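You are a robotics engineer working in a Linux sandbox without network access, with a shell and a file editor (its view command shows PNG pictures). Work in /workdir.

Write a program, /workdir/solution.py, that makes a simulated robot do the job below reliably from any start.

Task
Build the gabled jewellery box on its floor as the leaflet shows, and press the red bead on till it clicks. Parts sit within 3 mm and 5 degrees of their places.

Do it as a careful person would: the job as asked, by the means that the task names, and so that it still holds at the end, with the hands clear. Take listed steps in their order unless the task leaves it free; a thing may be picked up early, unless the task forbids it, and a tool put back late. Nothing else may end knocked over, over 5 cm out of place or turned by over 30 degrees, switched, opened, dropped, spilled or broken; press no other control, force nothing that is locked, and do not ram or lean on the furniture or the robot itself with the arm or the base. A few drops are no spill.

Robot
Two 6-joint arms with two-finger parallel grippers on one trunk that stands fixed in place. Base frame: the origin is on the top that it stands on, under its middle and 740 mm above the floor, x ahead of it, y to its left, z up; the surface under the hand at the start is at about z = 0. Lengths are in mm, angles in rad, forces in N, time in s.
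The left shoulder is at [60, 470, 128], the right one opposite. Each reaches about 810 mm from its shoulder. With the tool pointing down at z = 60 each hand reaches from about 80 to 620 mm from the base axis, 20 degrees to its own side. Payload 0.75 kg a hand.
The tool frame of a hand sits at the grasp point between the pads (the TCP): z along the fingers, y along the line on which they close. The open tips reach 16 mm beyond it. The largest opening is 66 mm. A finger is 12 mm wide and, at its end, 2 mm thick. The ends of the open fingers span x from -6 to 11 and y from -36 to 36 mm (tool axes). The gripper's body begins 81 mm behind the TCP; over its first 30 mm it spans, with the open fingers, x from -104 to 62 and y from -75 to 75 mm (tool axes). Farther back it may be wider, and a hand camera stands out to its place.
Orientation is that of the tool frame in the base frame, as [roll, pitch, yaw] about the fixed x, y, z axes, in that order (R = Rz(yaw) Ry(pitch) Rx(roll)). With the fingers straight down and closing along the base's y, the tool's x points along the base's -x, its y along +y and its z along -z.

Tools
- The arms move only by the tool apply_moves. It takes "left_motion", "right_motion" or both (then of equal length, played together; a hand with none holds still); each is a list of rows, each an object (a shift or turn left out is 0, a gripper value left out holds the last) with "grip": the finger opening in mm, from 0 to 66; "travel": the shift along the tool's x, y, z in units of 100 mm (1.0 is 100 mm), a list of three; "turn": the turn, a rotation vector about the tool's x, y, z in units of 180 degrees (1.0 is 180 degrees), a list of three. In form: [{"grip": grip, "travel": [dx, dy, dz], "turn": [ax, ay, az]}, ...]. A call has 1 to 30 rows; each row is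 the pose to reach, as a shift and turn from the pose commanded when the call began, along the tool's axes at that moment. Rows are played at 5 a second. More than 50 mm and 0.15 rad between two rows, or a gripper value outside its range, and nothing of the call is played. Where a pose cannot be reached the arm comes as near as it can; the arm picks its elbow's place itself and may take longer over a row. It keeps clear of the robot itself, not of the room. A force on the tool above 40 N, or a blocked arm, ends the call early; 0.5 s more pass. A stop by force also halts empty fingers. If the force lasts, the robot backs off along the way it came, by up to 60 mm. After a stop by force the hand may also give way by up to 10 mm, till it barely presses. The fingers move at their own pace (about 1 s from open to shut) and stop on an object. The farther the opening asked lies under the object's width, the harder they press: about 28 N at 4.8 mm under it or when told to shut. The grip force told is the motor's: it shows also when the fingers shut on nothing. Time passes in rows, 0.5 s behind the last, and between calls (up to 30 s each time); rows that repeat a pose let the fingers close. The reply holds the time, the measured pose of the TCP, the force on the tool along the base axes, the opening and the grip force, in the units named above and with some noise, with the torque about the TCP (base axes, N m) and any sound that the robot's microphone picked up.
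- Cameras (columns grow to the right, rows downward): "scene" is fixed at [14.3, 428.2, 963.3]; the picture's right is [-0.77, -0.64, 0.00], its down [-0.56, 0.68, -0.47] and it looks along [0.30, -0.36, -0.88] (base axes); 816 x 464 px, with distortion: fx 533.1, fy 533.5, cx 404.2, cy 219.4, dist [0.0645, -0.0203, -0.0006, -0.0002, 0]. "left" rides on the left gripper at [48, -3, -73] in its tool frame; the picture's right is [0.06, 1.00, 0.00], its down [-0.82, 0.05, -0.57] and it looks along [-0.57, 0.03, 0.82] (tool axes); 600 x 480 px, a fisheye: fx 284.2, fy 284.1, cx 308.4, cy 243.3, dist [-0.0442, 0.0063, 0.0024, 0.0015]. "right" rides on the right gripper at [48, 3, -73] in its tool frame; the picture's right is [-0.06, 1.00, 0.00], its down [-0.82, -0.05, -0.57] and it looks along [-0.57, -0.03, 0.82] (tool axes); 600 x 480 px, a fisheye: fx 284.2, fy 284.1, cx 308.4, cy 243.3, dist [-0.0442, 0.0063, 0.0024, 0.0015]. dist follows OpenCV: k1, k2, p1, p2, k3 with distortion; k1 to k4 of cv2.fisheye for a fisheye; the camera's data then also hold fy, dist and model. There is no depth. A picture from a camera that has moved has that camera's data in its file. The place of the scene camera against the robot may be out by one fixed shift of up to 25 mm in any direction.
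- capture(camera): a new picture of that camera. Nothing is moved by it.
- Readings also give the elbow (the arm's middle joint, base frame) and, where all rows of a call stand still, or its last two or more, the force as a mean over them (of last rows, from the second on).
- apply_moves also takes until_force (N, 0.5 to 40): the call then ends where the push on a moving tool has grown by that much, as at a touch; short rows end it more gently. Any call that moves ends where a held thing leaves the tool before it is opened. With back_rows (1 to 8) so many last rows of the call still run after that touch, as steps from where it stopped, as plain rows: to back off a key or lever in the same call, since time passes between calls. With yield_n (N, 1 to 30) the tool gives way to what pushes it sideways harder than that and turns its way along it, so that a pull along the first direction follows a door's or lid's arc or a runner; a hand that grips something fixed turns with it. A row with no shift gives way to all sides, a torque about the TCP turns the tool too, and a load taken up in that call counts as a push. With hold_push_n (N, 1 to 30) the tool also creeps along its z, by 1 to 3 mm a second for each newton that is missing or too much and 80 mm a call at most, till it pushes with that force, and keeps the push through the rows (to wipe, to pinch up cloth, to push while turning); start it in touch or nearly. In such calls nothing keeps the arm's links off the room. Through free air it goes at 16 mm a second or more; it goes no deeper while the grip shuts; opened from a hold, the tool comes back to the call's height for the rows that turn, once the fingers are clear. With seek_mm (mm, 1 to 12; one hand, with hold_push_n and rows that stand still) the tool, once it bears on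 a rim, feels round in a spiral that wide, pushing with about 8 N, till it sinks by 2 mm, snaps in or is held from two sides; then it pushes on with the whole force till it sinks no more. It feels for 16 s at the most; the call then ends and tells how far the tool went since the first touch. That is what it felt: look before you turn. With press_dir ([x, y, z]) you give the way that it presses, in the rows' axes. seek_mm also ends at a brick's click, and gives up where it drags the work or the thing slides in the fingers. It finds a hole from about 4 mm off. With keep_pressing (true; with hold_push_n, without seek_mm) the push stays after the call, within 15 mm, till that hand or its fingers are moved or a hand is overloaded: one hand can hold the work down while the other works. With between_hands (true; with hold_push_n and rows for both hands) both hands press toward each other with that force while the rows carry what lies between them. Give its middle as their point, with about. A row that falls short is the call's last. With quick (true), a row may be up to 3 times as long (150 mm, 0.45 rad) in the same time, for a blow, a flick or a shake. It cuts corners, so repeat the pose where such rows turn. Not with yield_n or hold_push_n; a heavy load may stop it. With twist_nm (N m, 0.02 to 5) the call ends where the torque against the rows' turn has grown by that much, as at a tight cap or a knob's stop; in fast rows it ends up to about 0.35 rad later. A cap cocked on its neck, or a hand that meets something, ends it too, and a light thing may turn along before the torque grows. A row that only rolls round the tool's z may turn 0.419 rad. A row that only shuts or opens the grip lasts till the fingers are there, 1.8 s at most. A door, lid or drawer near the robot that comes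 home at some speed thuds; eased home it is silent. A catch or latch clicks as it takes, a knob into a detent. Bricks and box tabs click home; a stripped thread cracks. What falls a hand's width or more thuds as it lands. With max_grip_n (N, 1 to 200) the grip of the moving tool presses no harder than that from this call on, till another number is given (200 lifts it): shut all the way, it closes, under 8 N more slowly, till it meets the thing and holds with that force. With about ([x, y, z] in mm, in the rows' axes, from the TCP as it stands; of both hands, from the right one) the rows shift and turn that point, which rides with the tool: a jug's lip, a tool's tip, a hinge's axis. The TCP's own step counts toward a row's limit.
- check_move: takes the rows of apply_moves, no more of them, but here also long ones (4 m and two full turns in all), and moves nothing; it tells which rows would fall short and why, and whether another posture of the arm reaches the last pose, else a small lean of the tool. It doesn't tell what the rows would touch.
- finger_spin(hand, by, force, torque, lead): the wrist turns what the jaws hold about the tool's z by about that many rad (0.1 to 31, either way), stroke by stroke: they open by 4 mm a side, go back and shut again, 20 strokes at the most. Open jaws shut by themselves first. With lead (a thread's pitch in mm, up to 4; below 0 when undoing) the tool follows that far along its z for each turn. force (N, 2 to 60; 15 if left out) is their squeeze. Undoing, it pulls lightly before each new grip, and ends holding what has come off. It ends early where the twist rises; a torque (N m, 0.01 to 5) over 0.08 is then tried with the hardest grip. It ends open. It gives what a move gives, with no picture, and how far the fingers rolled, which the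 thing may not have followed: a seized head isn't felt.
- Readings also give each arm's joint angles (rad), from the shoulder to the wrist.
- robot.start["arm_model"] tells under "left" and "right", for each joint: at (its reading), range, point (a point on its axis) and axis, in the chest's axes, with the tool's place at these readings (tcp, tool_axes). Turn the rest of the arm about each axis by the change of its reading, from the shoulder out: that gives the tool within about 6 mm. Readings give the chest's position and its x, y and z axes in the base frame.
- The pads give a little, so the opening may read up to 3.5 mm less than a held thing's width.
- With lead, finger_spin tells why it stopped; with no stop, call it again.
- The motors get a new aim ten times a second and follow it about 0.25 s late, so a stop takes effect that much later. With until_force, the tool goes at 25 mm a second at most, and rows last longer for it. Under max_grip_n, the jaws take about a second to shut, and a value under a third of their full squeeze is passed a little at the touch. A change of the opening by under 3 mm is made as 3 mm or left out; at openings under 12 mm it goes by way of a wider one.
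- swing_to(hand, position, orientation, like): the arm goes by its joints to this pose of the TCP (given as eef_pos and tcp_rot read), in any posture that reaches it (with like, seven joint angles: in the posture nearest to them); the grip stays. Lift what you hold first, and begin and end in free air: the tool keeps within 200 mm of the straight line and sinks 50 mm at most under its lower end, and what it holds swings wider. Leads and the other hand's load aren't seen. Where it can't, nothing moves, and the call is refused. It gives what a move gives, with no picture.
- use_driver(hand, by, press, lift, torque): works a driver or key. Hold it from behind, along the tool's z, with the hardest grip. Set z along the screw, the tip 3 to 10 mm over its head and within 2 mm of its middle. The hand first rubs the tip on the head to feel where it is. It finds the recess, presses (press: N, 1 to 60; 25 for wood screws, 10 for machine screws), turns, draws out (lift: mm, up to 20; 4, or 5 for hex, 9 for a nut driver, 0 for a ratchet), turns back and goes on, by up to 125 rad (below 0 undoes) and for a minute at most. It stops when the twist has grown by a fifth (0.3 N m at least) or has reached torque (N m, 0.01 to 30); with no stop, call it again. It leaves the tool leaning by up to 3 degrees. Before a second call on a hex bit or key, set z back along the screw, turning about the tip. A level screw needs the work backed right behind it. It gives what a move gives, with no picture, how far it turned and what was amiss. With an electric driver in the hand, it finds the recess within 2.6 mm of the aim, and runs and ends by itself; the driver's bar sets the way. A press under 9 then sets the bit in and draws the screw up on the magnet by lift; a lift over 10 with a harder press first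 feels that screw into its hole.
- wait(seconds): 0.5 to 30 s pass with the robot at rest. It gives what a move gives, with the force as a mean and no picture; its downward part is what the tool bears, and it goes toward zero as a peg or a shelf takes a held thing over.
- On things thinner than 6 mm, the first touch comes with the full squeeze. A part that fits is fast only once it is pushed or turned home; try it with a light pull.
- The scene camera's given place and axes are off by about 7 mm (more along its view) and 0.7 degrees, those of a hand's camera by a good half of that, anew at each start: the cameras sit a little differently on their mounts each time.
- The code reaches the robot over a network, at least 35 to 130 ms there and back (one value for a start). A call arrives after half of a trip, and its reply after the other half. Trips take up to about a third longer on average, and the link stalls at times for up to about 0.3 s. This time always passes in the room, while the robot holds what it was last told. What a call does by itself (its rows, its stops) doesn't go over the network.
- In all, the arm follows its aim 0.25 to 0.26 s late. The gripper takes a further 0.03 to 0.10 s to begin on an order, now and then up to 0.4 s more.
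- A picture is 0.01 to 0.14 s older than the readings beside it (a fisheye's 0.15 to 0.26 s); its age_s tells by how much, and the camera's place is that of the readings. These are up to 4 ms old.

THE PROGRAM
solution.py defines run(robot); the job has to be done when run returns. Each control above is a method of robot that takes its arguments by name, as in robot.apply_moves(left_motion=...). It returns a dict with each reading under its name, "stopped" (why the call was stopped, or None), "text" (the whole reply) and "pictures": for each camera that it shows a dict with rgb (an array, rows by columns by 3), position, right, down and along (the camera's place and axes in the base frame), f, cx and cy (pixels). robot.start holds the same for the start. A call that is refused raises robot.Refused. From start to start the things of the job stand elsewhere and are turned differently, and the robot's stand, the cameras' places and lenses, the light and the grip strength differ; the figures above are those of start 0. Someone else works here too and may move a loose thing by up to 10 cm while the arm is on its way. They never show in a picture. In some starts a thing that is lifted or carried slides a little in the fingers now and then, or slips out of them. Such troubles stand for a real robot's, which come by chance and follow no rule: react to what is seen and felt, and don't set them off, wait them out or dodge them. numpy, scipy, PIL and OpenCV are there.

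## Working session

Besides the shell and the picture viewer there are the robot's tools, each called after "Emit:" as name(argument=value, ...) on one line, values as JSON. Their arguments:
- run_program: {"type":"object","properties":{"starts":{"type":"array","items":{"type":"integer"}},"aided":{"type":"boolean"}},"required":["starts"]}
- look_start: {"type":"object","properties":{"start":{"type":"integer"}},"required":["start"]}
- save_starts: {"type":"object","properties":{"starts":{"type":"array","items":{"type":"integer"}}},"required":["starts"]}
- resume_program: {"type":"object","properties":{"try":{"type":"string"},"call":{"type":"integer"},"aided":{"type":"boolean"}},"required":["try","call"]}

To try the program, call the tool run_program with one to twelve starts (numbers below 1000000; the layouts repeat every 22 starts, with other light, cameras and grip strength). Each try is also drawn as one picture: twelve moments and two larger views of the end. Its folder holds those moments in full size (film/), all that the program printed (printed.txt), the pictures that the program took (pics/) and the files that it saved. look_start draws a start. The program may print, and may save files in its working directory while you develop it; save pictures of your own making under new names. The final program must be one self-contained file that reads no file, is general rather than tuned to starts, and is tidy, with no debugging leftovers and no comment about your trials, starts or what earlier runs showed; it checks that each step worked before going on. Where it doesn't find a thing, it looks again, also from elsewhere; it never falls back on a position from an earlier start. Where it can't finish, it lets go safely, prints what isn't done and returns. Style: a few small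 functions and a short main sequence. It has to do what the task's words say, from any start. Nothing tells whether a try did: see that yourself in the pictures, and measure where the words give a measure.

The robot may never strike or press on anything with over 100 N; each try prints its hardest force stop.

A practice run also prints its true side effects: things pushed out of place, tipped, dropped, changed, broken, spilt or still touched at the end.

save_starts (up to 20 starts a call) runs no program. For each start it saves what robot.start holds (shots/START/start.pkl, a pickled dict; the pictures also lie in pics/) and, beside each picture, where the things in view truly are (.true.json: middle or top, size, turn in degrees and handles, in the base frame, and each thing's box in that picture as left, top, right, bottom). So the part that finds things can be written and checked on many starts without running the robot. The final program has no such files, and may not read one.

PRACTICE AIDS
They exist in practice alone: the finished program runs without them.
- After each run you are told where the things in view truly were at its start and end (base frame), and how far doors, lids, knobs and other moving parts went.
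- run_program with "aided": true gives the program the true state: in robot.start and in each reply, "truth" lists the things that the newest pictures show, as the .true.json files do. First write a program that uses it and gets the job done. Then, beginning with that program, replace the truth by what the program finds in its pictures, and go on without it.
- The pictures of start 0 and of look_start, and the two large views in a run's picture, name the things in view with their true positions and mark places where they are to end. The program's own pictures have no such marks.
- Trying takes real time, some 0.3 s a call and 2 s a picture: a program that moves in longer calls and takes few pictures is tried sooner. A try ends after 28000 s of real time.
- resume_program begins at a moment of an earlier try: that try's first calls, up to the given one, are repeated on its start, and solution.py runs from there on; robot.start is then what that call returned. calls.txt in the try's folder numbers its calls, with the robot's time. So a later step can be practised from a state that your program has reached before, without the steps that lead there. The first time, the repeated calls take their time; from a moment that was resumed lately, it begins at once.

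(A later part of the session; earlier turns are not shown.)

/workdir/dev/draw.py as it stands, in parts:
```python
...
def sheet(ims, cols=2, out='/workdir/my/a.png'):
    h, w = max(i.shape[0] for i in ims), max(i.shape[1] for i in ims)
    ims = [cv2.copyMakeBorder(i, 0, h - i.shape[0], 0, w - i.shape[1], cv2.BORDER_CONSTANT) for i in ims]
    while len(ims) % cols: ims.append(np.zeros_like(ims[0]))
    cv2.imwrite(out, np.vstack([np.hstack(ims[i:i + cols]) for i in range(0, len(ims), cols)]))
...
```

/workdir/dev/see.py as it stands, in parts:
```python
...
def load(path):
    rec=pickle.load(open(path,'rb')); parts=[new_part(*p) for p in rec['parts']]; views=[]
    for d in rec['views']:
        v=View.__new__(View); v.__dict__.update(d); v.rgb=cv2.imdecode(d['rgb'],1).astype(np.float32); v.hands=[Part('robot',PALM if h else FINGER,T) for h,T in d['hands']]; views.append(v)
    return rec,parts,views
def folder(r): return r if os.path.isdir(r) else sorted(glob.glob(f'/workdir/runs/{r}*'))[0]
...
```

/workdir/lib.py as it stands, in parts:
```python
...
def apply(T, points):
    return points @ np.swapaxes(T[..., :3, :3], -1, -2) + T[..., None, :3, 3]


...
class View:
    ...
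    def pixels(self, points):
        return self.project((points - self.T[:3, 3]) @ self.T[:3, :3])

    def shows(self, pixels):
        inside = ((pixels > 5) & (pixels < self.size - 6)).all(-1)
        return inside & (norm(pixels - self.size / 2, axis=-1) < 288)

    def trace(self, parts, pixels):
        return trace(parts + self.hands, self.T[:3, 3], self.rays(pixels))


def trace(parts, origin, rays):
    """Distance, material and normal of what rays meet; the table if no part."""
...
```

```bash
cd /workdir && cut -c1-140 runs/022_start13/log.txt | grep -v -E "grip|watch" | head -120
```

```text
  83     0 STEP 1 post
  83     0 TAKE post left [-21 382 23] az0 t45 -> [-41 -80 28] az-90 t45 cost 0.02 cpu 1
  91   136   v001 post q0.89 d1.1/0.8  0.86/0.3
  92   137     slide l miss [-0.3 -2.4 -0.5][-0.2 0.2 -0.4] F [0 -1 3] gap 28.3
  93   138     slide l miss [0.2 -0.9 0.1][-0.2 -0.1 0.2] F [1 0 3] gap 28.3
  95   141     slide l miss [-0.5 3.4 0.2][0.3 0.5 0.5] F [-2 -1 -4] gap 15.1
 101   150   v002 post q0.82 d1.3/1.6 OFF [-1.1 -2.7 28.9][-1.6 0.7 0.4] 0.74/0.5 0.83/0.4
 105   153   v003 post q0.83 d0.2/0.1 OFF [1.5 -2.0 17.9][-0.5 -0.4 0.1] 0.72/0.4 0.85/0.4
 109   156   v004 post q0.82 d0.3/0.2 OFF [0.7 -0.4 4.8][-0.7 -0.6 0.3] 0.72/0.5 0.84/0.4
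 113   160   v005 post q0.84 d0.4/0.1 OFF [-1.1 2.0 2.3][0.4 -0.0 -0.0] 0.74/0.5 0.83/0.5
 117   163   v006 post q0.81 d0.4/0.1 OFF [-0.0 -0.9 2.4][0.4 -0.1 -0.0] 0.70/0.4 0.84/0.5
 121   167   v007 post q0.86 d0.2/0.1 OFF [0.3 0.2 4.9][0.2 -0.2 0.1] 0.74/0.5 0.84/0.5
 122   173     stir 9.9 F [2 -3 3]
 125   174   v008 post q0.79 d1.0/0.5 OFF [0.4 -0.2 -9.9][-0.5 0.0 0.4] 0.73/0.9 0.86/0.3
 126   176     slide l miss [-0.5 0.5 3.2][-0.4 -0.1 -0.1] F [-0 2 4] gap 15.1
 129   176   v009 post q0.72 d0.4/0.3 OFF [-0.2 0.4 -9.8][-0.4 -0.3 -0.1] 0.70/0.8 0.85/0.3
 131   179     slide l miss [-2.0 2.6 -1.1][0.2 0.6 0.2] F [-1 1 -4] gap 28.0
 134   180   v010 post q0.78 d0.4/0.8 OFF [0.0 0.6 -9.5][0.1 0.0 0.5] 0.73/0.5 0.84/0.5
 134   180 STEP 2 post
 134   180 TAKE post left [37 382 23] az-90 t50 -> [41 80 28] az-0 t50 cost 0.00 cpu 6
 141   190   v011 post q0.84 d0.8/1.1  0.76/0.5
 142   192     slide l miss [1.7 0.3 1.3][0.0 -0.4 0.1] F [2 0 2] gap 28.0
 143   192     slide l miss [-0.6 -0.3 0.1][0.3 -0.0 0.1] F [2 1 3] gap 28.0
 145   195     slide l miss [-1.4 0.9 -0.7][0.3 0.3 -0.1] F [-1 1 -4] gap 15.4
 146   196 REFUSED swing_to it found no way there; nothing moved
 153   205   v012 post q0.68 d1.0/1.3 OFF [-0.9 -1.7 28.7][0.4 -0.8 0.1] 0.68/0.8 0.69/1.3
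 157   208   v013 post q0.75 d0.2/0.2 OFF [2.4 -1.0 16.0][-0.3 -0.3 0.4] 0.73/0.9 0.70/1.4
 161   212   v014 post q0.78 d0.3/0.1 OFF [-1.2 2.7 1.5][-0.1 -0.2 0.5] 0.79/0.6 0.71/1.4
 165   215   v015 post q0.73 d0.2/0.2 OFF [-1.5 2.6 1.7][0.2 0.0 0.6] 0.74/0.9 0.72/1.3
 169   218   v016 post q0.76 d0.2/0.1 OFF [1.5 0.4 2.5][0.2 -0.0 0.7] 0.77/0.7 0.70/1.4
 173   222   v017 post q0.78 d0.2/0.0 OFF [-1.9 -1.5 5.2][-0.0 -0.1 0.7] 0.78/0.8 0.70/1.2
 177   225   v018 post q0.76 d0.2/0.1 OFF [0.2 -0.3 3.8][-0.1 -0.1 0.8] 0.78/0.8 0.70/1.4
 178   232     stir 8.8 F [0 -0 6]
 181   233   v019 post q0.77 d1.1/1.4 OFF [1.6 -4.1 0.7][-0.7 0.2 0.3] 0.77/1.0 0.72/1.4
 185   236   v020 post q0.74 d0.5/0.4 OFF [-1.0 1.3 2.9][0.2 1.0 0.9] 0.75/0.6 0.71/1.5
 189   239   v021 post q0.73 d0.1/0.1 OFF [0.1 -2.8 6.9][-0.8 -0.4 0.1] 0.74/1.1 0.69/1.3
 193   242   v022 post q0.73 d0.3/0.2 OFF [-0.2 2.8 0.6][0.5 0.1 0.0] 0.74/0.8 0.71/1.5
 197   246   v023 post q0.72 d0.2/0.1 OFF [-0.7 0.8 4.4][0.4 0.2 0.1] 0.74/0.9 0.70/1.5
 198   252     stir 9.4 F [1 -1 6]
 201   253   v024 post q0.75 d0.6/0.7 OFF [0.8 -4.3 0.7][-0.2 -0.2 -0.1] 0.74/0.9 0.72/1.5
 205   257   v025 post q0.72 d0.3/0.2 OFF [-1.4 0.8 3.4][0.5 1.0 0.3] 0.73/0.9 0.71/1.5
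 209   260   v026 post q0.73 d0.3/0.1 OFF [-0.7 -1.4 6.3][-0.5 -0.1 0.0] 0.74/0.9 0.71/1.5
 213   263   v027 post q0.72 d0.3/0.3 OFF [0.4 0.7 3.1][-0.4 -0.4 0.1] 0.74/0.6 0.71/1.6
 217   266   v028 post q0.71 d0.2/0.1 OFF [-0.8 0.7 3.7][-0.4 -0.4 0.1] 0.74/0.8 0.71/1.4
 218   273     stir 8.7 F [1 -3 6]
 221   274   v029 post q0.75 d1.1/1.4 OFF [1.1 -3.2 0.4][-0.7 -0.2 -0.5] 0.74/0.9 0.72/1.5
 225   277   v030 post q0.77 d0.3/0.5 OFF [-0.4 2.0 3.0][-0.3 0.6 0.2] 0.77/0.7 0.70/1.2
 229   280   v031 post q0.75 d0.4/0.3 OFF [-2.4 1.8 1.9][-0.0 1.0 0.3] 0.75/0.8 0.72/1.4
 233   284   v032 post q0.78 d0.2/0.1 OFF [-0.6 0.0 3.7][0.0 0.0 -0.2] 0.77/0.9 0.71/1.4
 234   290     stir 8.7 F [-0 -0 6]
 237   291   v033 post q0.71 d0.7/0.5 OFF [1.7 -4.9 0.2][-0.4 -0.7 -0.7] 0.73/0.9 0.72/1.3
 241   295   v034 post q0.75 d0.5/0.4 OFF [-1.0 -0.7 3.8][-0.0 0.7 -0.4] 0.76/0.9 0.70/1.3
 245   298   v035 post q0.77 d0.3/0.1 OFF [1.1 0.3 5.4][-0.2 0.6 -0.4] 0.76/1.0 0.72/1.3
 249   301   v036 post q0.74 d0.3/0.2 OFF [-0.7 -0.2 2.8][-0.3 0.4 -0.4] 0.75/0.8 0.70/1.2
 253   305   v037 post q0.72 d0.3/0.1 OFF [-0.2 0.8 3.1][-0.3 0.3 -0.4] 0.73/0.8 0.70/1.3
 254   311     stir 8.1 F [0 1 2]
 257   312   v038 post q0.70 d1.6/1.3 OFF [1.1 0.0 -9.3][-0.4 -0.9 0.1] 0.71/0.6 0.73/1.3
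 258   313     slide l miss [-0.1 0.2 2.8][-0.0 -0.5 -0.5] F [-2 6 4] gap 15.4
 261   314   v039 post q0.74 d0.1/0.1 OFF [0.5 -0.0 -10.2][-0.1 -0.4 -0.3] 0.75/0.6 0.73/1.2
 263   317     slide l miss [-1.3 3.1 -0.8][0.2 0.3 0.1] F [-1 0 -4] gap 27.4
 266   318   v040 post q0.72 d0.1/0.6 OFF [0.5 -0.0 -10.1][0.1 -0.1 -0.7] 0.73/0.3 0.69/1.2
 266   318 STEP 3 post
 266   318 TAKE post left [95 382 23] az90 t10 -> [-41 80 28] az-90 t10 cost 0.00 cpu 18
 273   326   v041 post q0.82 d0.5/0.5  0.84/0.3
 274   327     slide l miss [2.5 -1.5 1.9][-0.3 -0.6 -0.2] F [0 1 3] gap 27.4
 275   328     slide l miss [0.3 0.7 0.2][-0.2 -0.2 -0.2] F [2 -0 3] gap 27.4
 277   330     slide l miss [-1.5 1.1 -0.4][0.2 0.3 0.2] F [1 -0 -4] gap 15.4
 283   339   v042 post q0.52 d1.9/0.9 OFF [-1.2 -0.9 29.9][0.5 0.5 0.4] 0.77/0.5 0.58/0.4
 287   342   v043 post q0.51 d0.2/0.1 OFF [1.4 -2.7 16.5][-0.7 -0.3 -0.6] 0.76/0.5 0.58/0.4
 291   346   v044 post q0.52 d0.3/0.2 OFF [0.7 -0.3 4.5][-0.1 -0.1 0.0] 0.76/0.4 0.57/0.4
 295   349   v045 post q0.50 d0.6/0.3 OFF [-0.5 1.9 2.7][0.2 0.0 0.0] 0.76/0.6 0.57/0.6
 299   353   v046 post q0.50 d0.2/0.2 OFF [1.4 -0.3 5.3][-0.1 -0.0 0.1] 0.75/0.6 0.59/0.5
 303   356   v047 post q0.52 d0.1/0.2 OFF [-2.0 1.4 1.8][0.1 -0.1 0.1] 0.76/0.5 0.58/0.5
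 307   360   v048 post q0.50 d0.1/0.2 OFF [0.6 -0.2 4.3][-0.1 -0.2 0.3] 0.76/0.5 0.57/0.4
 311   363   v049 post q0.51 d0.6/0.4 OFF [-0.4 1.7 2.3][0.4 -0.0 0.3] 0.75/0.6 0.59/0.5
 315   367   v050 post q0.54 d0.8/0.4 OFF [-0.8 -2.0 4.5][-0.1 -0.1 0.4] 0.76/0.4 0.58/0.5
 319   370   v051 post q0.48 d0.3/0.1 OFF [0.5 1.3 3.3][0.0 -0.1 0.4] 0.75/0.5 0.58/0.6
 320   377     stir 8.3 F [2 -3 6]
 323   378   v052 post q0.49 d2.0/1.1 OFF [-0.1 0.2 -9.8][-0.9 -0.5 0.9] 0.75/0.3 0.59/1.3
 324   379     slide l miss [-0.8 1.5 3.1][-0.4 -0.4 0.3] F [-2 6 2] gap 15.4
 327   380   v053 post q0.46 d0.2/0.2 OFF [-0.2 0.8 -10.2][-0.2 -0.3 0.4] 0.73/0.4 0.59/1.2
 329   384     slide l miss [-1.5 1.5 -6.6][0.8 0.7 -0.2] F [-0 1 -4] gap 27.4
 332   385   v054 post q0.54 d0.3/0.7 OFF [-0.2 0.8 -10.0][0.4 0.0 0.5] 0.77/0.4 0.60/1.2
 332   385 STEP 4 long wall
 332   385 TAKE long wall right [-75 -205 12] az90 t15 -> [41 0 28] az90 t15 cost 0.00 cpu 27
 338   393   v055 long wall q0.93 d0.3/0.2  0.81/0.7
 339   394     slide r miss [-1.4 1.6 0.5][0.3 0.3 0.1] F [1 1 2] gap 17.4
 340   395     slide r miss [0.5 -0.5 0.7][-0.0 0.1 -0.1] F [0 2 3] gap 17.4
 342   397     slide r miss [2.3 -1.2 0.1][-0.9 0.0 -0.6] F [1 -1 -4] gap 4.2
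 348   404   v056 long wall q0.76 d1.5/1.2 OFF [1.4 -1.3 29.3][-1.2 -0.2 -0.5] 0.76/0.6 0.78/0.7
 352   408   v057 long wall q0.72 d0.2/0.1 OFF [-0.8 5.0 12.6][0.1 -0.1 0.2] 0.73/0.5 0.78/0.5
 356   411   v058 long wall q0.74 d0.3/0.1 OFF [-0.1 -0.1 7.3][0.4 -0.5 0.2] 0.73/0.6 0.77/0.5
 360   414   v059 long wall q0.75 d0.3/0.3 OFF [-0.6 -0.6 4.1][0.6 -0.4 0.3] 0.74/0.5 0.75/0.5
 361   421     stir 9.9 F [-0 0 1]
 364   422   v060 long wall q0.66 d0.3/0.2 OFF [-1.9 -2.4 -13.8][0.2 0.0 0.4] 0.70/0.6 0.77/0.6
 365   424     slide r miss [-0.4 -2.4 5.1][0.4 0.1 -0.1] F [-0 -1 6] gap 4.2
 368   426   v061 long wall q0.58 d2.8/1.5 OFF [-0.9 -2.9 -69.7][-0.9 0.8 0.2] 0.82/0.2 0.59/0.8
 370   429     slide r miss [0.6 -1.4 0.6][-0.2 -0.3 -0.3] F [2 1 -4] gap 17.4
 373   430   v062 long wall q0.79 d7.9/5.0 OFF [5.1 -2.3 -74.7][0.1 -4.0 -0.3] 0.77/0.4 0.75/1.1
 373   430 TROUBLE Trouble('the long wall is not seated') [-82 67 225] [41 -5 141]
 375   432 TAKE long wall right [46 -3 28] az79 t21 -> [41 0 28] az90 t20 cost 0.00 cpu 31
 380   438   v063 long wall q0.78 d0.5/0.1 OFF [5.1 -1.8 -74.6][0.2 -4.0 -0.3] 0.80/0.6
 381   439     slide r miss [0.2 1.3 -1.0][0.0 0.1 0.1] F [1 1 2] gap 17.4
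 382   440     slide r miss [-0.2 0.2 -0.1][-0.1 0.2 -0.1] F [2 -0 3] gap 17.4
 384   443     slide r miss [-2.5 -0.9 0.4][-0.4 -0.1 0.4] F [-1 -1 -5] gap 4.2
 390   449   v064 long wall q0.70 d3.2/2.3 OFF [1.0 2.3 27.5][2.1 0.3 0.2] 0.65/0.3 0.48/0.4
 394   452   v065 long wall q0.69 d0.4/0.2 OFF [1.0 3.6 16.4][0.8 -0.1 -0.3] 0.65/0.2 0.48/0.3
 398   456   v066 long wall q0.65 d0.3/0.2 OFF [-0.2 -1.2 2.6][-0.4 0.2 0.1] 0.66/0.3 0.48/0.3
 402   459   v067 long wall q0.70 d0.4/0.1 OFF [-0.4 -0.1 3.4][-0.4 0.1 -0.0] 0.65/0.2 0.48/0.3
 403   466     stir 8.9 F [0 1 0]
 406   467   v068 long wall q0.77 d0.5/0.2 OFF [-0.7 -2.3 -13.4][-0.6 0.4 0.1] 0.66/0.7 0.46/0.3
 407   469     slide r miss [-0.3 -1.2 2.7][-0.0 -0.2 0.1] F [0 -1 5] gap 4.2
 410   470   v069 long wall q0.47 d5.5/3.9 OFF [-0.0 -5.1 -70.8][-3.8 -0.4 0.1] 0.74/0.5 0.45/0.3
 412   473     slide r miss [-0.6 -0.9 0.7][-0.2 -0.3 0.2] F [1 0 -4] gap 17.4
 415   474   v070 long wall q0.88 d5.1/3.7 OFF [0.1 -2.8 -75.4][-0.1 -0.5 -0.1] 0.75/0.5 0.60/0.5
 415   474 TROUBLE Trouble('the long wall is not seated') [-82 66 224] [39 -5 142]
 417   477 TAKE long wall right [41 -3 28] az88 t15 -> [41 0 28] az90 t15 cost 0.00 cpu 35
 422   482   v071 long wall q0.80 d0.2/0.1 OFF [0.2 -2.7 -75.6][-0.0 -0.4 -0.1] 0.76/0.5
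 423   484     slide r miss [-0.8 1.3 0.9][-0.1 -0.3 0.1] F [0 0 3] gap 17.4
 424   485     slide r miss [0.4 -0.0 0.4][0.3 0.0 -0.3] F [1 0 3] gap 17.4
```

View /workdir/runs/022_start13/film.png

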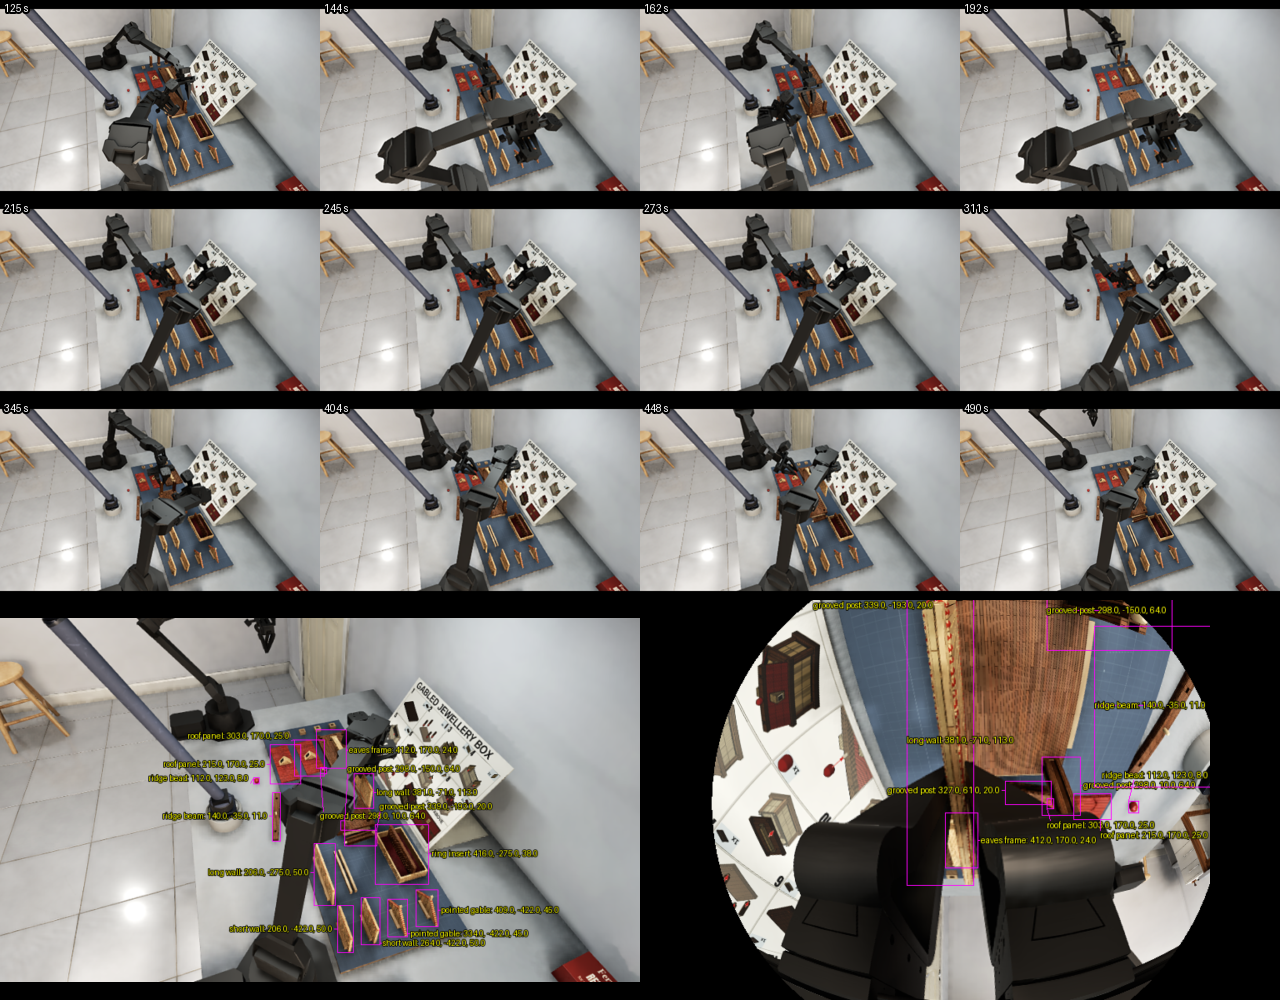

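```bash
cd /workdir && cat dev/see.py dev/draw.py && cd dev && python3 see.py 022_start13 60 61 62 70 2>&1 | tail -3
```

```text
from draw import *
import os
def load(path):
    rec=pickle.load(open(path,'rb')); parts=[new_part(*p) for p in rec['parts']]; views=[]
    for d in rec['views']:
        v=View.__new__(View); v.__dict__.update(d); v.rgb=cv2.imdecode(d['rgb'],1).astype(np.float32); v.hands=[Part('robot',PALM if h else FINGER,T) for h,T in d['hands']]; views.append(v)
    return rec,parts,views
def folder(r): return r if os.path.isdir(r) else sorted(glob.glob(f'/workdir/runs/{r}*'))[0]
if __name__=='__main__':
    o=dict(a.split('=') for a in sys.argv[2:] if '=' in a); ims=[]; R=float(o.get('r',110)); S=float(o.get('s',2))
    for n in [a for a in sys.argv[2:] if '=' not in a]:
        rec,parts,views=load(folder(sys.argv[1])+'/v%03d.pkl'%int(n)); p=parts[rec['part']]
        for k,v in enumerate(views):
            if 'v' in o and k!=int(o['v']): continue
            c=v.pixels(apply(p.T,np.array([[0,0,float(o['z'])]])) if 'z' in o else p.middle()[None])[0]
            raw='raw' in o
            ims.append(overlay(v,[] if raw else parts,scale=S,hits='hits' in o,hands='hands' in o,crop=(c,R) if R else None,label=f'{n} {v.side}',gamma=float(o.get('g',0.7))))
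    sheet(ims,int(o.get('c',2)))
import pickle, json, glob, sys, time
sys.path.insert(0, '/workdir')
from lib import *
np.set_printoptions(precision=2, suppress=True, linewidth=200)
def overlay(view, parts, scale=1.4, hits=True, hands=True, gamma=0.8, crop=None, label=''):
    im = cv2.resize((255 * (np.clip(view.rgb[:, :, ::-1], 0, 255) / 255.) ** gamma).astype(np.uint8), None, fx=scale, fy=scale, interpolation=cv2.INTER_CUBIC)
    for p in parts + (view.hands if hands else []):
        sh = p.shape; A, B = sh.corners[sh.edges[:, 0]], sh.corners[sh.edges[:, 1]]
        n = np.clip(norm(B - A, axis=1) / 0.8, 2, 300).astype(int); e = np.repeat(np.arange(len(n)), n); fr = (np.arange(len(e)) - np.repeat(np.cumsum(n) - n, n) + 0.5) / n[e]
        W = apply(p.T, A[e] + fr[:, None] * (B - A)[e]); uv = view.pixels(W); ok = view.shows(uv); W = W[ok]; uv = uv[ok]
        if not len(W): continue
        d = norm(W - view.T[:3, 3], axis=1)
        vis = trace(parts + view.hands, view.T[:3, 3], unit(W - view.T[:3, 3]))[0] > d - 0.3
        u = ((uv[vis] + 0.5) * scale - 0.5).round().astype(int); im[u[:, 1], u[:, 0]] = (255, 255, 0) if p.kind == 'robot' else (0, 255, 0)
    if hits and hasattr(view, 'edges') and 'found' in view.edges:
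        for h, g in zip(view.edges['found'], view.edges['good']):
            cv2.circle(im, tuple(((h + 0.5) * scale - 0.5).round().astype(int).tolist()), 1, (255, 0, 255) if g else (0, 0, 255), -1)
    if crop is not None:
        c, r = (np.array(crop[0]) * scale).astype(int), int(crop[1] * scale)
        im = cv2.copyMakeBorder(im, r, r, r, r, cv2.BORDER_CONSTANT); c = np.clip(c, 0, np.array(im.shape[1::-1]) - 2 * r); im = im[c[1]:c[1] + 2 * r, c[0]:c[0] + 2 * r]
    im = im[::-1, ::-1].copy()
    cv2.putText(im, label, (4, 16), 0, 0.5, (0, 255, 255), 1)
    return im
def sheet(ims, cols=2, out='/workdir/my/a.png'):
    h, w = max(i.shape[0] for i in ims), max(i.shape[1] for i in ims)
    ims = [cv2.copyMakeBorder(i, 0, h - i.shape[0], 0, w - i.shape[1], cv2.BORDER_CONSTANT) for i in ims]
    while len(ims) % cols: ims.append(np.zeros_like(ims[0]))
    cv2.imwrite(out, np.vstack([np.hstack(ims[i:i + cols]) for i in range(0, len(ims), cols)]))
def truth(s):
    return json.load(open(f'/workdir/shots/{s}/pics/000_scene.true.json'))['things']
```

View /workdir/my/a.png

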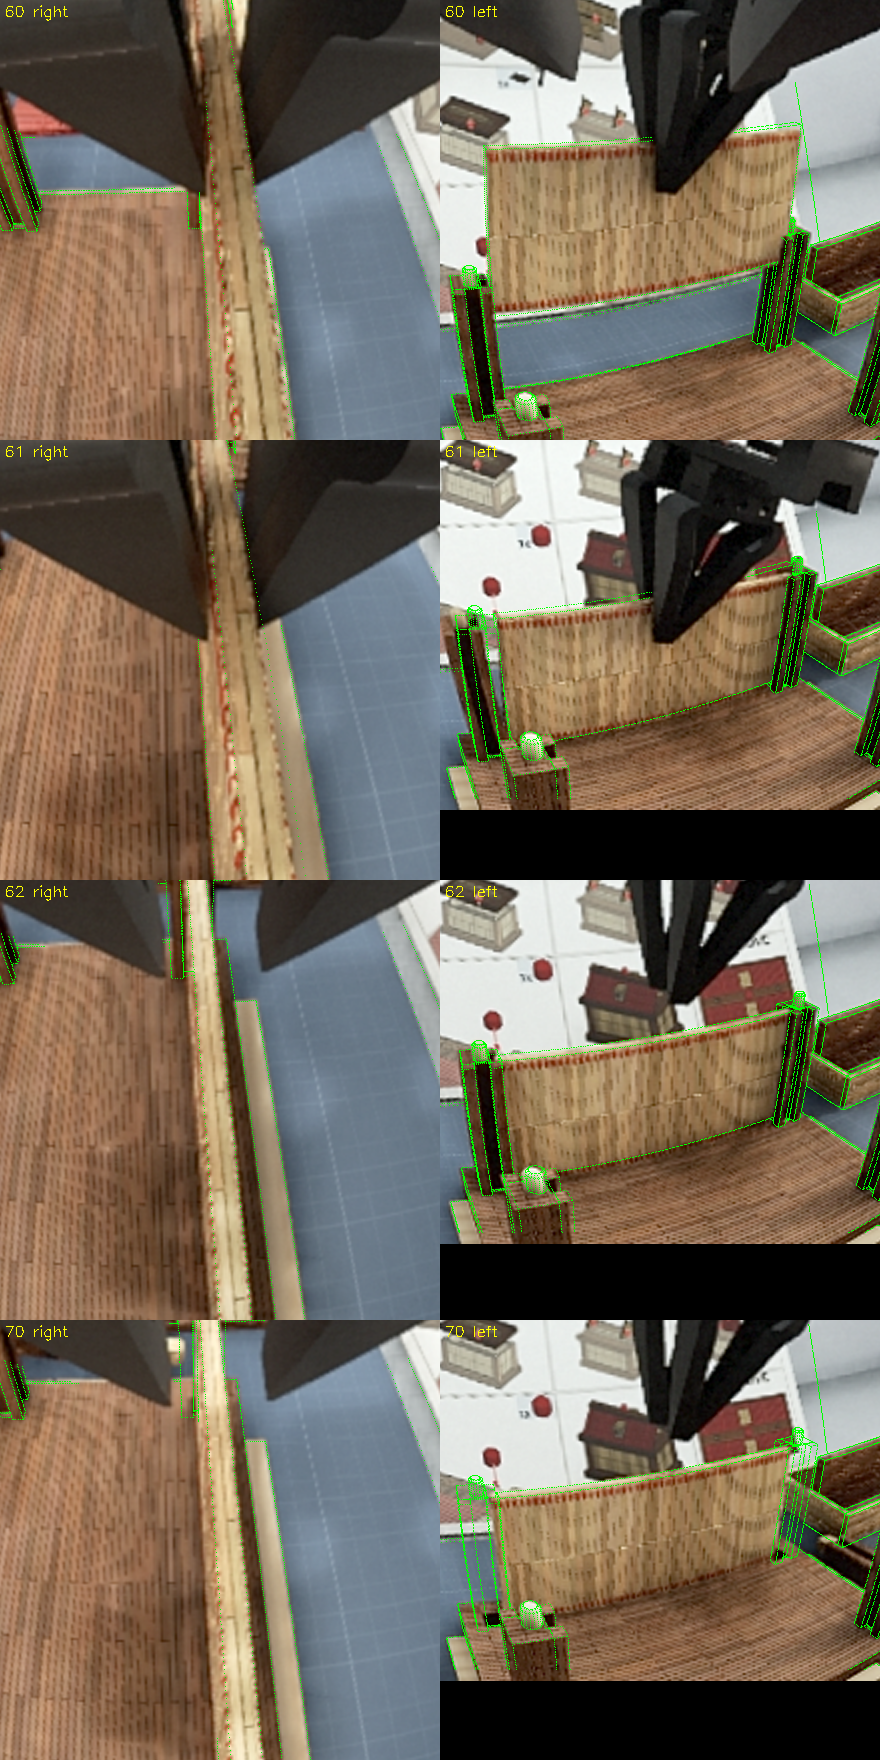

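```bash
cd /workdir/dev && python3 see.py 022_start13 59 60 61 62 v=1 raw=1 r=115 s=3.2 g=0.55 2>&1 | tail -3; python3 - <<'E'
from see import *
for n in range(56,64):
    rec,parts,views=load(folder('022')+'/v%03d.pkl'%n)
    print(n,[ (apply(parts[i].T,np.array([[0,0,0],[0,0,75.]]))).round(1).tolist() for i in rec['supports']], apply(parts[rec['part']].T,np.array([[0,-75,0],[0,75,0.],[0,0,75]])).round(1).tolist())
E
```

```text
56 [[[41.1, -80.3, 28.4], [41.1, -80.1, 103.4]], [[40.8, 80.0, 28.8], [40.8, 79.7, 103.8]]] [[41.6, -76.5, 133.9], [42.9, 73.4, 130.8], [42.0, 0.0, 207.3]]
57 [[[40.9, -80.4, 28.5], [41.1, -80.4, 103.5]], [[40.6, 80.1, 28.8], [40.8, 79.5, 103.8]]] [[40.4, -70.4, 115.4], [39.9, 79.6, 115.7], [40.1, 4.4, 190.6]]
58 [[[40.8, -80.4, 28.5], [41.1, -80.5, 103.5]], [[40.5, 80.0, 28.8], [40.8, 79.6, 103.8]]] [[41.1, -75.5, 109.7], [40.7, 74.5, 110.9], [40.3, -1.1, 185.3]]
59 [[[40.7, -80.4, 28.5], [41.1, -80.5, 103.5]], [[40.4, 80.0, 28.8], [40.9, 79.5, 103.8]]] [[40.7, -76.1, 106.2], [40.0, 73.9, 107.9], [39.8, -1.9, 182.0]]
60 [[[40.7, -80.6, 28.5], [41.0, -80.6, 103.5]], [[40.5, 80.2, 28.8], [41.1, 80.4, 103.8]]] [[39.7, -77.5, 89.0], [38.6, 72.5, 89.4], [39.2, -2.7, 164.2]]
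61 [[[40.7, -80.7, 28.5], [41.1, -81.5, 103.5]], [[40.4, 80.9, 28.7], [40.7, 80.7, 103.7]]] [[40.2, -78.4, 34.4], [39.7, 71.6, 32.1], [41.0, -2.2, 108.2]]
62 [] [[45.7, -77.7, 28.1], [46.4, 72.3, 28.5], [40.8, -2.9, 103.1]]
63 [] [[45.6, -77.2, 28.0], [46.3, 72.8, 28.7], [40.7, -2.6, 103.2]]
```

View /workdir/my/a.png

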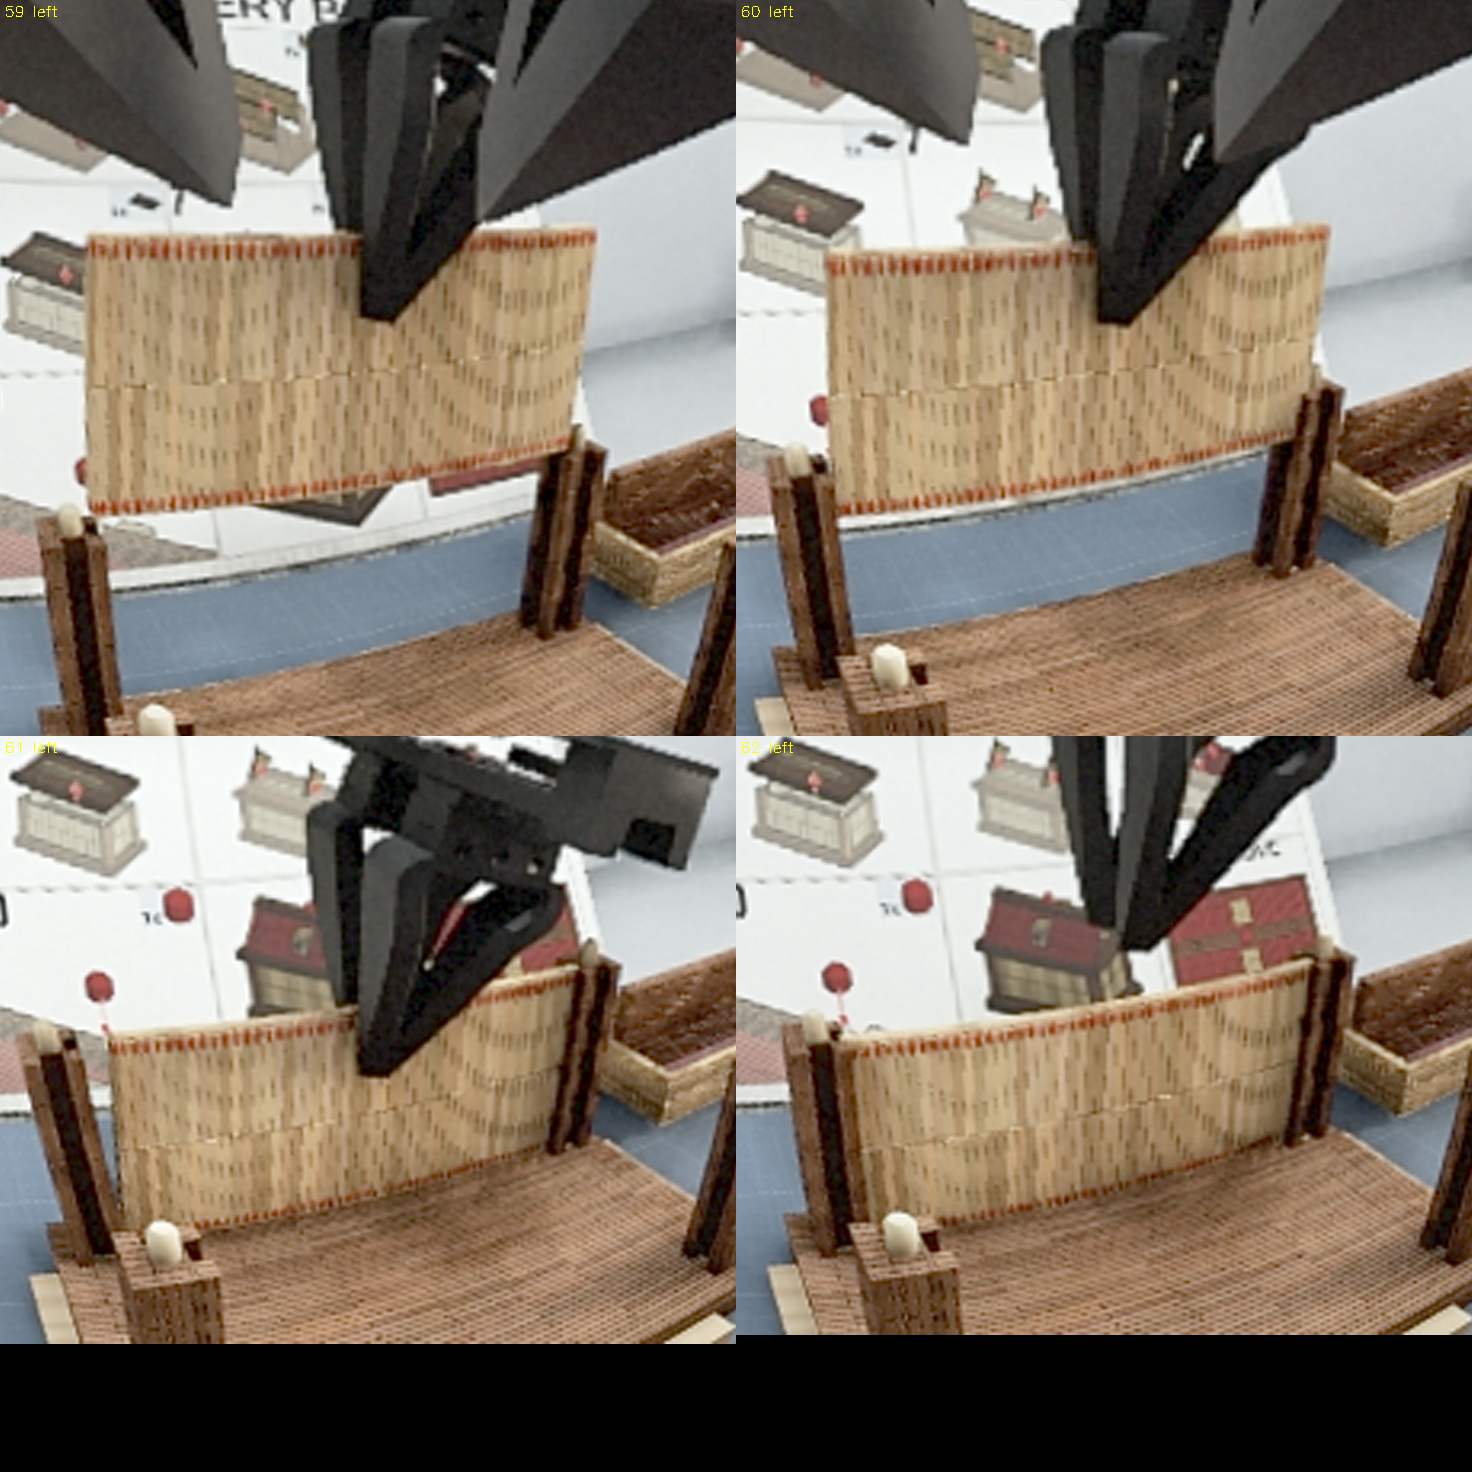

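```bash
cd /workdir/dev && cat > rect.py <<'E'
from see import *
def rect(v,T,o,a,b,s=6,g=0.7):
    """picture of the plane o + u*a + w*b (part frame)"""
    la,lb=norm(a),norm(b); u,w=np.meshgrid(np.linspace(0,1,int(la*s)),np.linspace(1,0,int(lb*s)))
    P=apply(T,(np.array(o)+u[...,None]*np.array(a)+w[...,None]*np.array(b)).reshape(-1,3))
    px=v.pixels(P).reshape(u.shape+(2,)).astype(np.float32)
    return cv2.remap(v.rgb,px,None,cv2.INTER_CUBIC)
def toim(r,g=0.7): return (255*(np.clip(r[:,:,::-1],0,255)/255)**g).astype(np.uint8)
if __name__=='__main__':
    ims=[]
    for n in (56,59):
        rec,parts,views=load(folder('022')+'/v%03d.pkl'%n); p=parts[rec['part']]; v=views[1]
        sx=np.sign((inv(p.T)@v.T)[0,3])*2.5
        r=rect(v,p.T,(sx,-85,-10),(0,170,0),(0,0,95),s=4); ims.append(toim(r))
        prof=r[:,80:250].mean(1)[::-1]
        print(n,[(z/4-10,prof[z].round().astype(int).tolist()) for z in list(range(32,76,4))+list(range(308,352,4))])
    sheet(ims,2)
E
python3 rect.py
```

```text
56 [(-2.0, [90, 39, 26]), (-1.0, [118, 69, 48]), (0.0, [131, 81, 55]), (1.0, [121, 66, 39]), (2.0, [119, 60, 32]), (3.0, [125, 69, 39]), (4.0, [134, 86, 52]), (5.0, [136, 96, 60]), (6.0, [133, 98, 60]), (7.0, [130, 97, 59]), (8.0, [129, 96, 58]), (67.0, [39, 31, 25]), (68.0, [37, 29, 23]), (69.0, [35, 26, 22]), (70.0, [34, 26, 22]), (71.0, [33, 26, 22]), (72.0, [35, 29, 24]), (73.0, [37, 32, 27]), (74.0, [36, 33, 29]), (75.0, [36, 34, 32]), (76.0, [35, 34, 32]), (77.0, [35, 35, 33])]
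59 [(-2.0, [79, 33, 22]), (-1.0, [98, 54, 37]), (0.0, [125, 80, 56]), (1.0, [122, 73, 46]), (2.0, [112, 57, 30]), (3.0, [116, 58, 31]), (4.0, [124, 72, 41]), (5.0, [134, 89, 55]), (6.0, [133, 96, 59]), (7.0, [129, 94, 56]), (8.0, [130, 96, 57]), (67.0, [109, 76, 46]), (68.0, [91, 53, 29]), (69.0, [79, 36, 16]), (70.0, [81, 33, 15]), (71.0, [93, 46, 25]), (72.0, [109, 69, 43]), (73.0, [123, 95, 68]), (74.0, [152, 138, 119]), (75.0, [176, 174, 166]), (76.0, [158, 161, 159]), (77.0, [131, 135, 134])]
```

View /workdir/my/a.png

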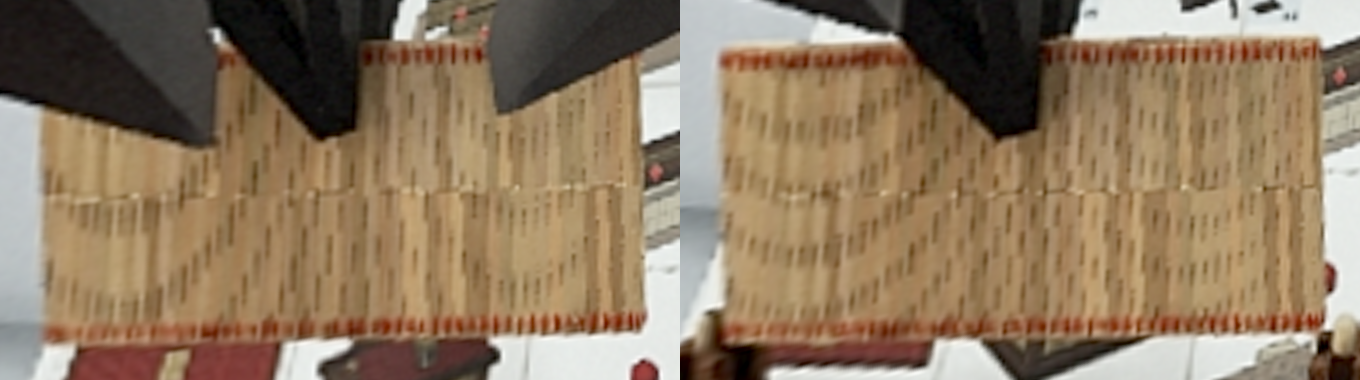

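```bash
cd /workdir/dev && cat t4.py; ls ../runs/018_start13/*.pkl | head -5; python3 - <<'E'
from rect import *
rec,parts,views=load(sorted(glob.glob('/workdir/runs/018_start13/survey*.pkl'))[0])
ims=[]
for kind,hw,z0,z1,hx in (('long wall',85,-5,85,2.5),('short wall',45,-5,85,2.5),('gable',50,-12,62,2.5)):
    c=[]
    for p in [p for p in parts if p.kind==kind]:
        for v in views:
            e=(inv(p.T)@v.T)[:3,3]-[0,0,30]; pts=apply(p.T,np.array([[0,y,z] for y in np.linspace(-hw+10,hw-10,5) for z in (15,30,50)])); px=v.pixels(pts)
            vis=(v.shows(px)&(v.trace(parts,px)[0]>norm(pts-v.T[:3,3],axis=1)-12)).mean()
            c.append((vis*abs(e[0])/norm(e)**2,p,v,np.sign(e[0])))
    for sc,p,v,s in sorted(c,key=lambda t:-t[0])[:2]:
        im=toim(rect(v,p.T,(s*hx,-hw,z0),(0,2*hw,0),(0,0,z1-z0),s=4))
        for z in range(0,z1,5): im[int((z1-z)*4),:6 if z%25 else 14]=(0,255,0)
        ims.append(im)
H=max(i.shape[0] for i in ims); pad=lambda i: cv2.copyMakeBorder(i,0,H-i.shape[0],0,0,0)
sheet([np.hstack([pad(i) for i in ims[:2]]),np.hstack([pad(i) for i in ims[2:]])],1)
E
```

```text
from see import *
for s in map(int,sys.argv[1:]):
    rec,parts,views=load(f'/workdir/my/survey{s}.pkl')
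    tr=truth(s); off=np.array([[t['centre'][0]-95,-70,0] for t in tr if 'post' in t['name']]).max(0)
    line=f'{s}'; t0=time.time(); ev=Evidence(views,standing_parts())
    for kind in ('frame','insert','panel','panel','beam','bead'):
        p,q=search(kind,ev,[np.eye(3)]+([turn(X,90)] if kind=='bead' else [])); sc=ev.score(p.shape,p.T[None],3000)[0]; ev.add(p)
        t=min((t for t in tr if t['name'].endswith(kind)),key=lambda t:norm(t['centre']-off-p.middle()))
        yaw=np.degrees(np.arctan2(p.T[1,0],p.T[0,0]))-90
        line+=f" | {kind} q{q:.2f} s{sc:.2f} e{norm(t['centre']-off-p.middle()):.1f} y{(yaw-t['yaw']+180)%360-180:.0f} t{np.degrees(np.arccos(p.T[2,2])):.0f}/{t['tilt']:.0f}"
    print(line,'%.0fs'%(time.time()-t0),flush=True)
../runs/018_start13/state00.pkl
../runs/018_start13/state01.pkl
../runs/018_start13/state02.pkl
../runs/018_start13/survey001.pkl
../runs/018_start13/v002.pkl
```

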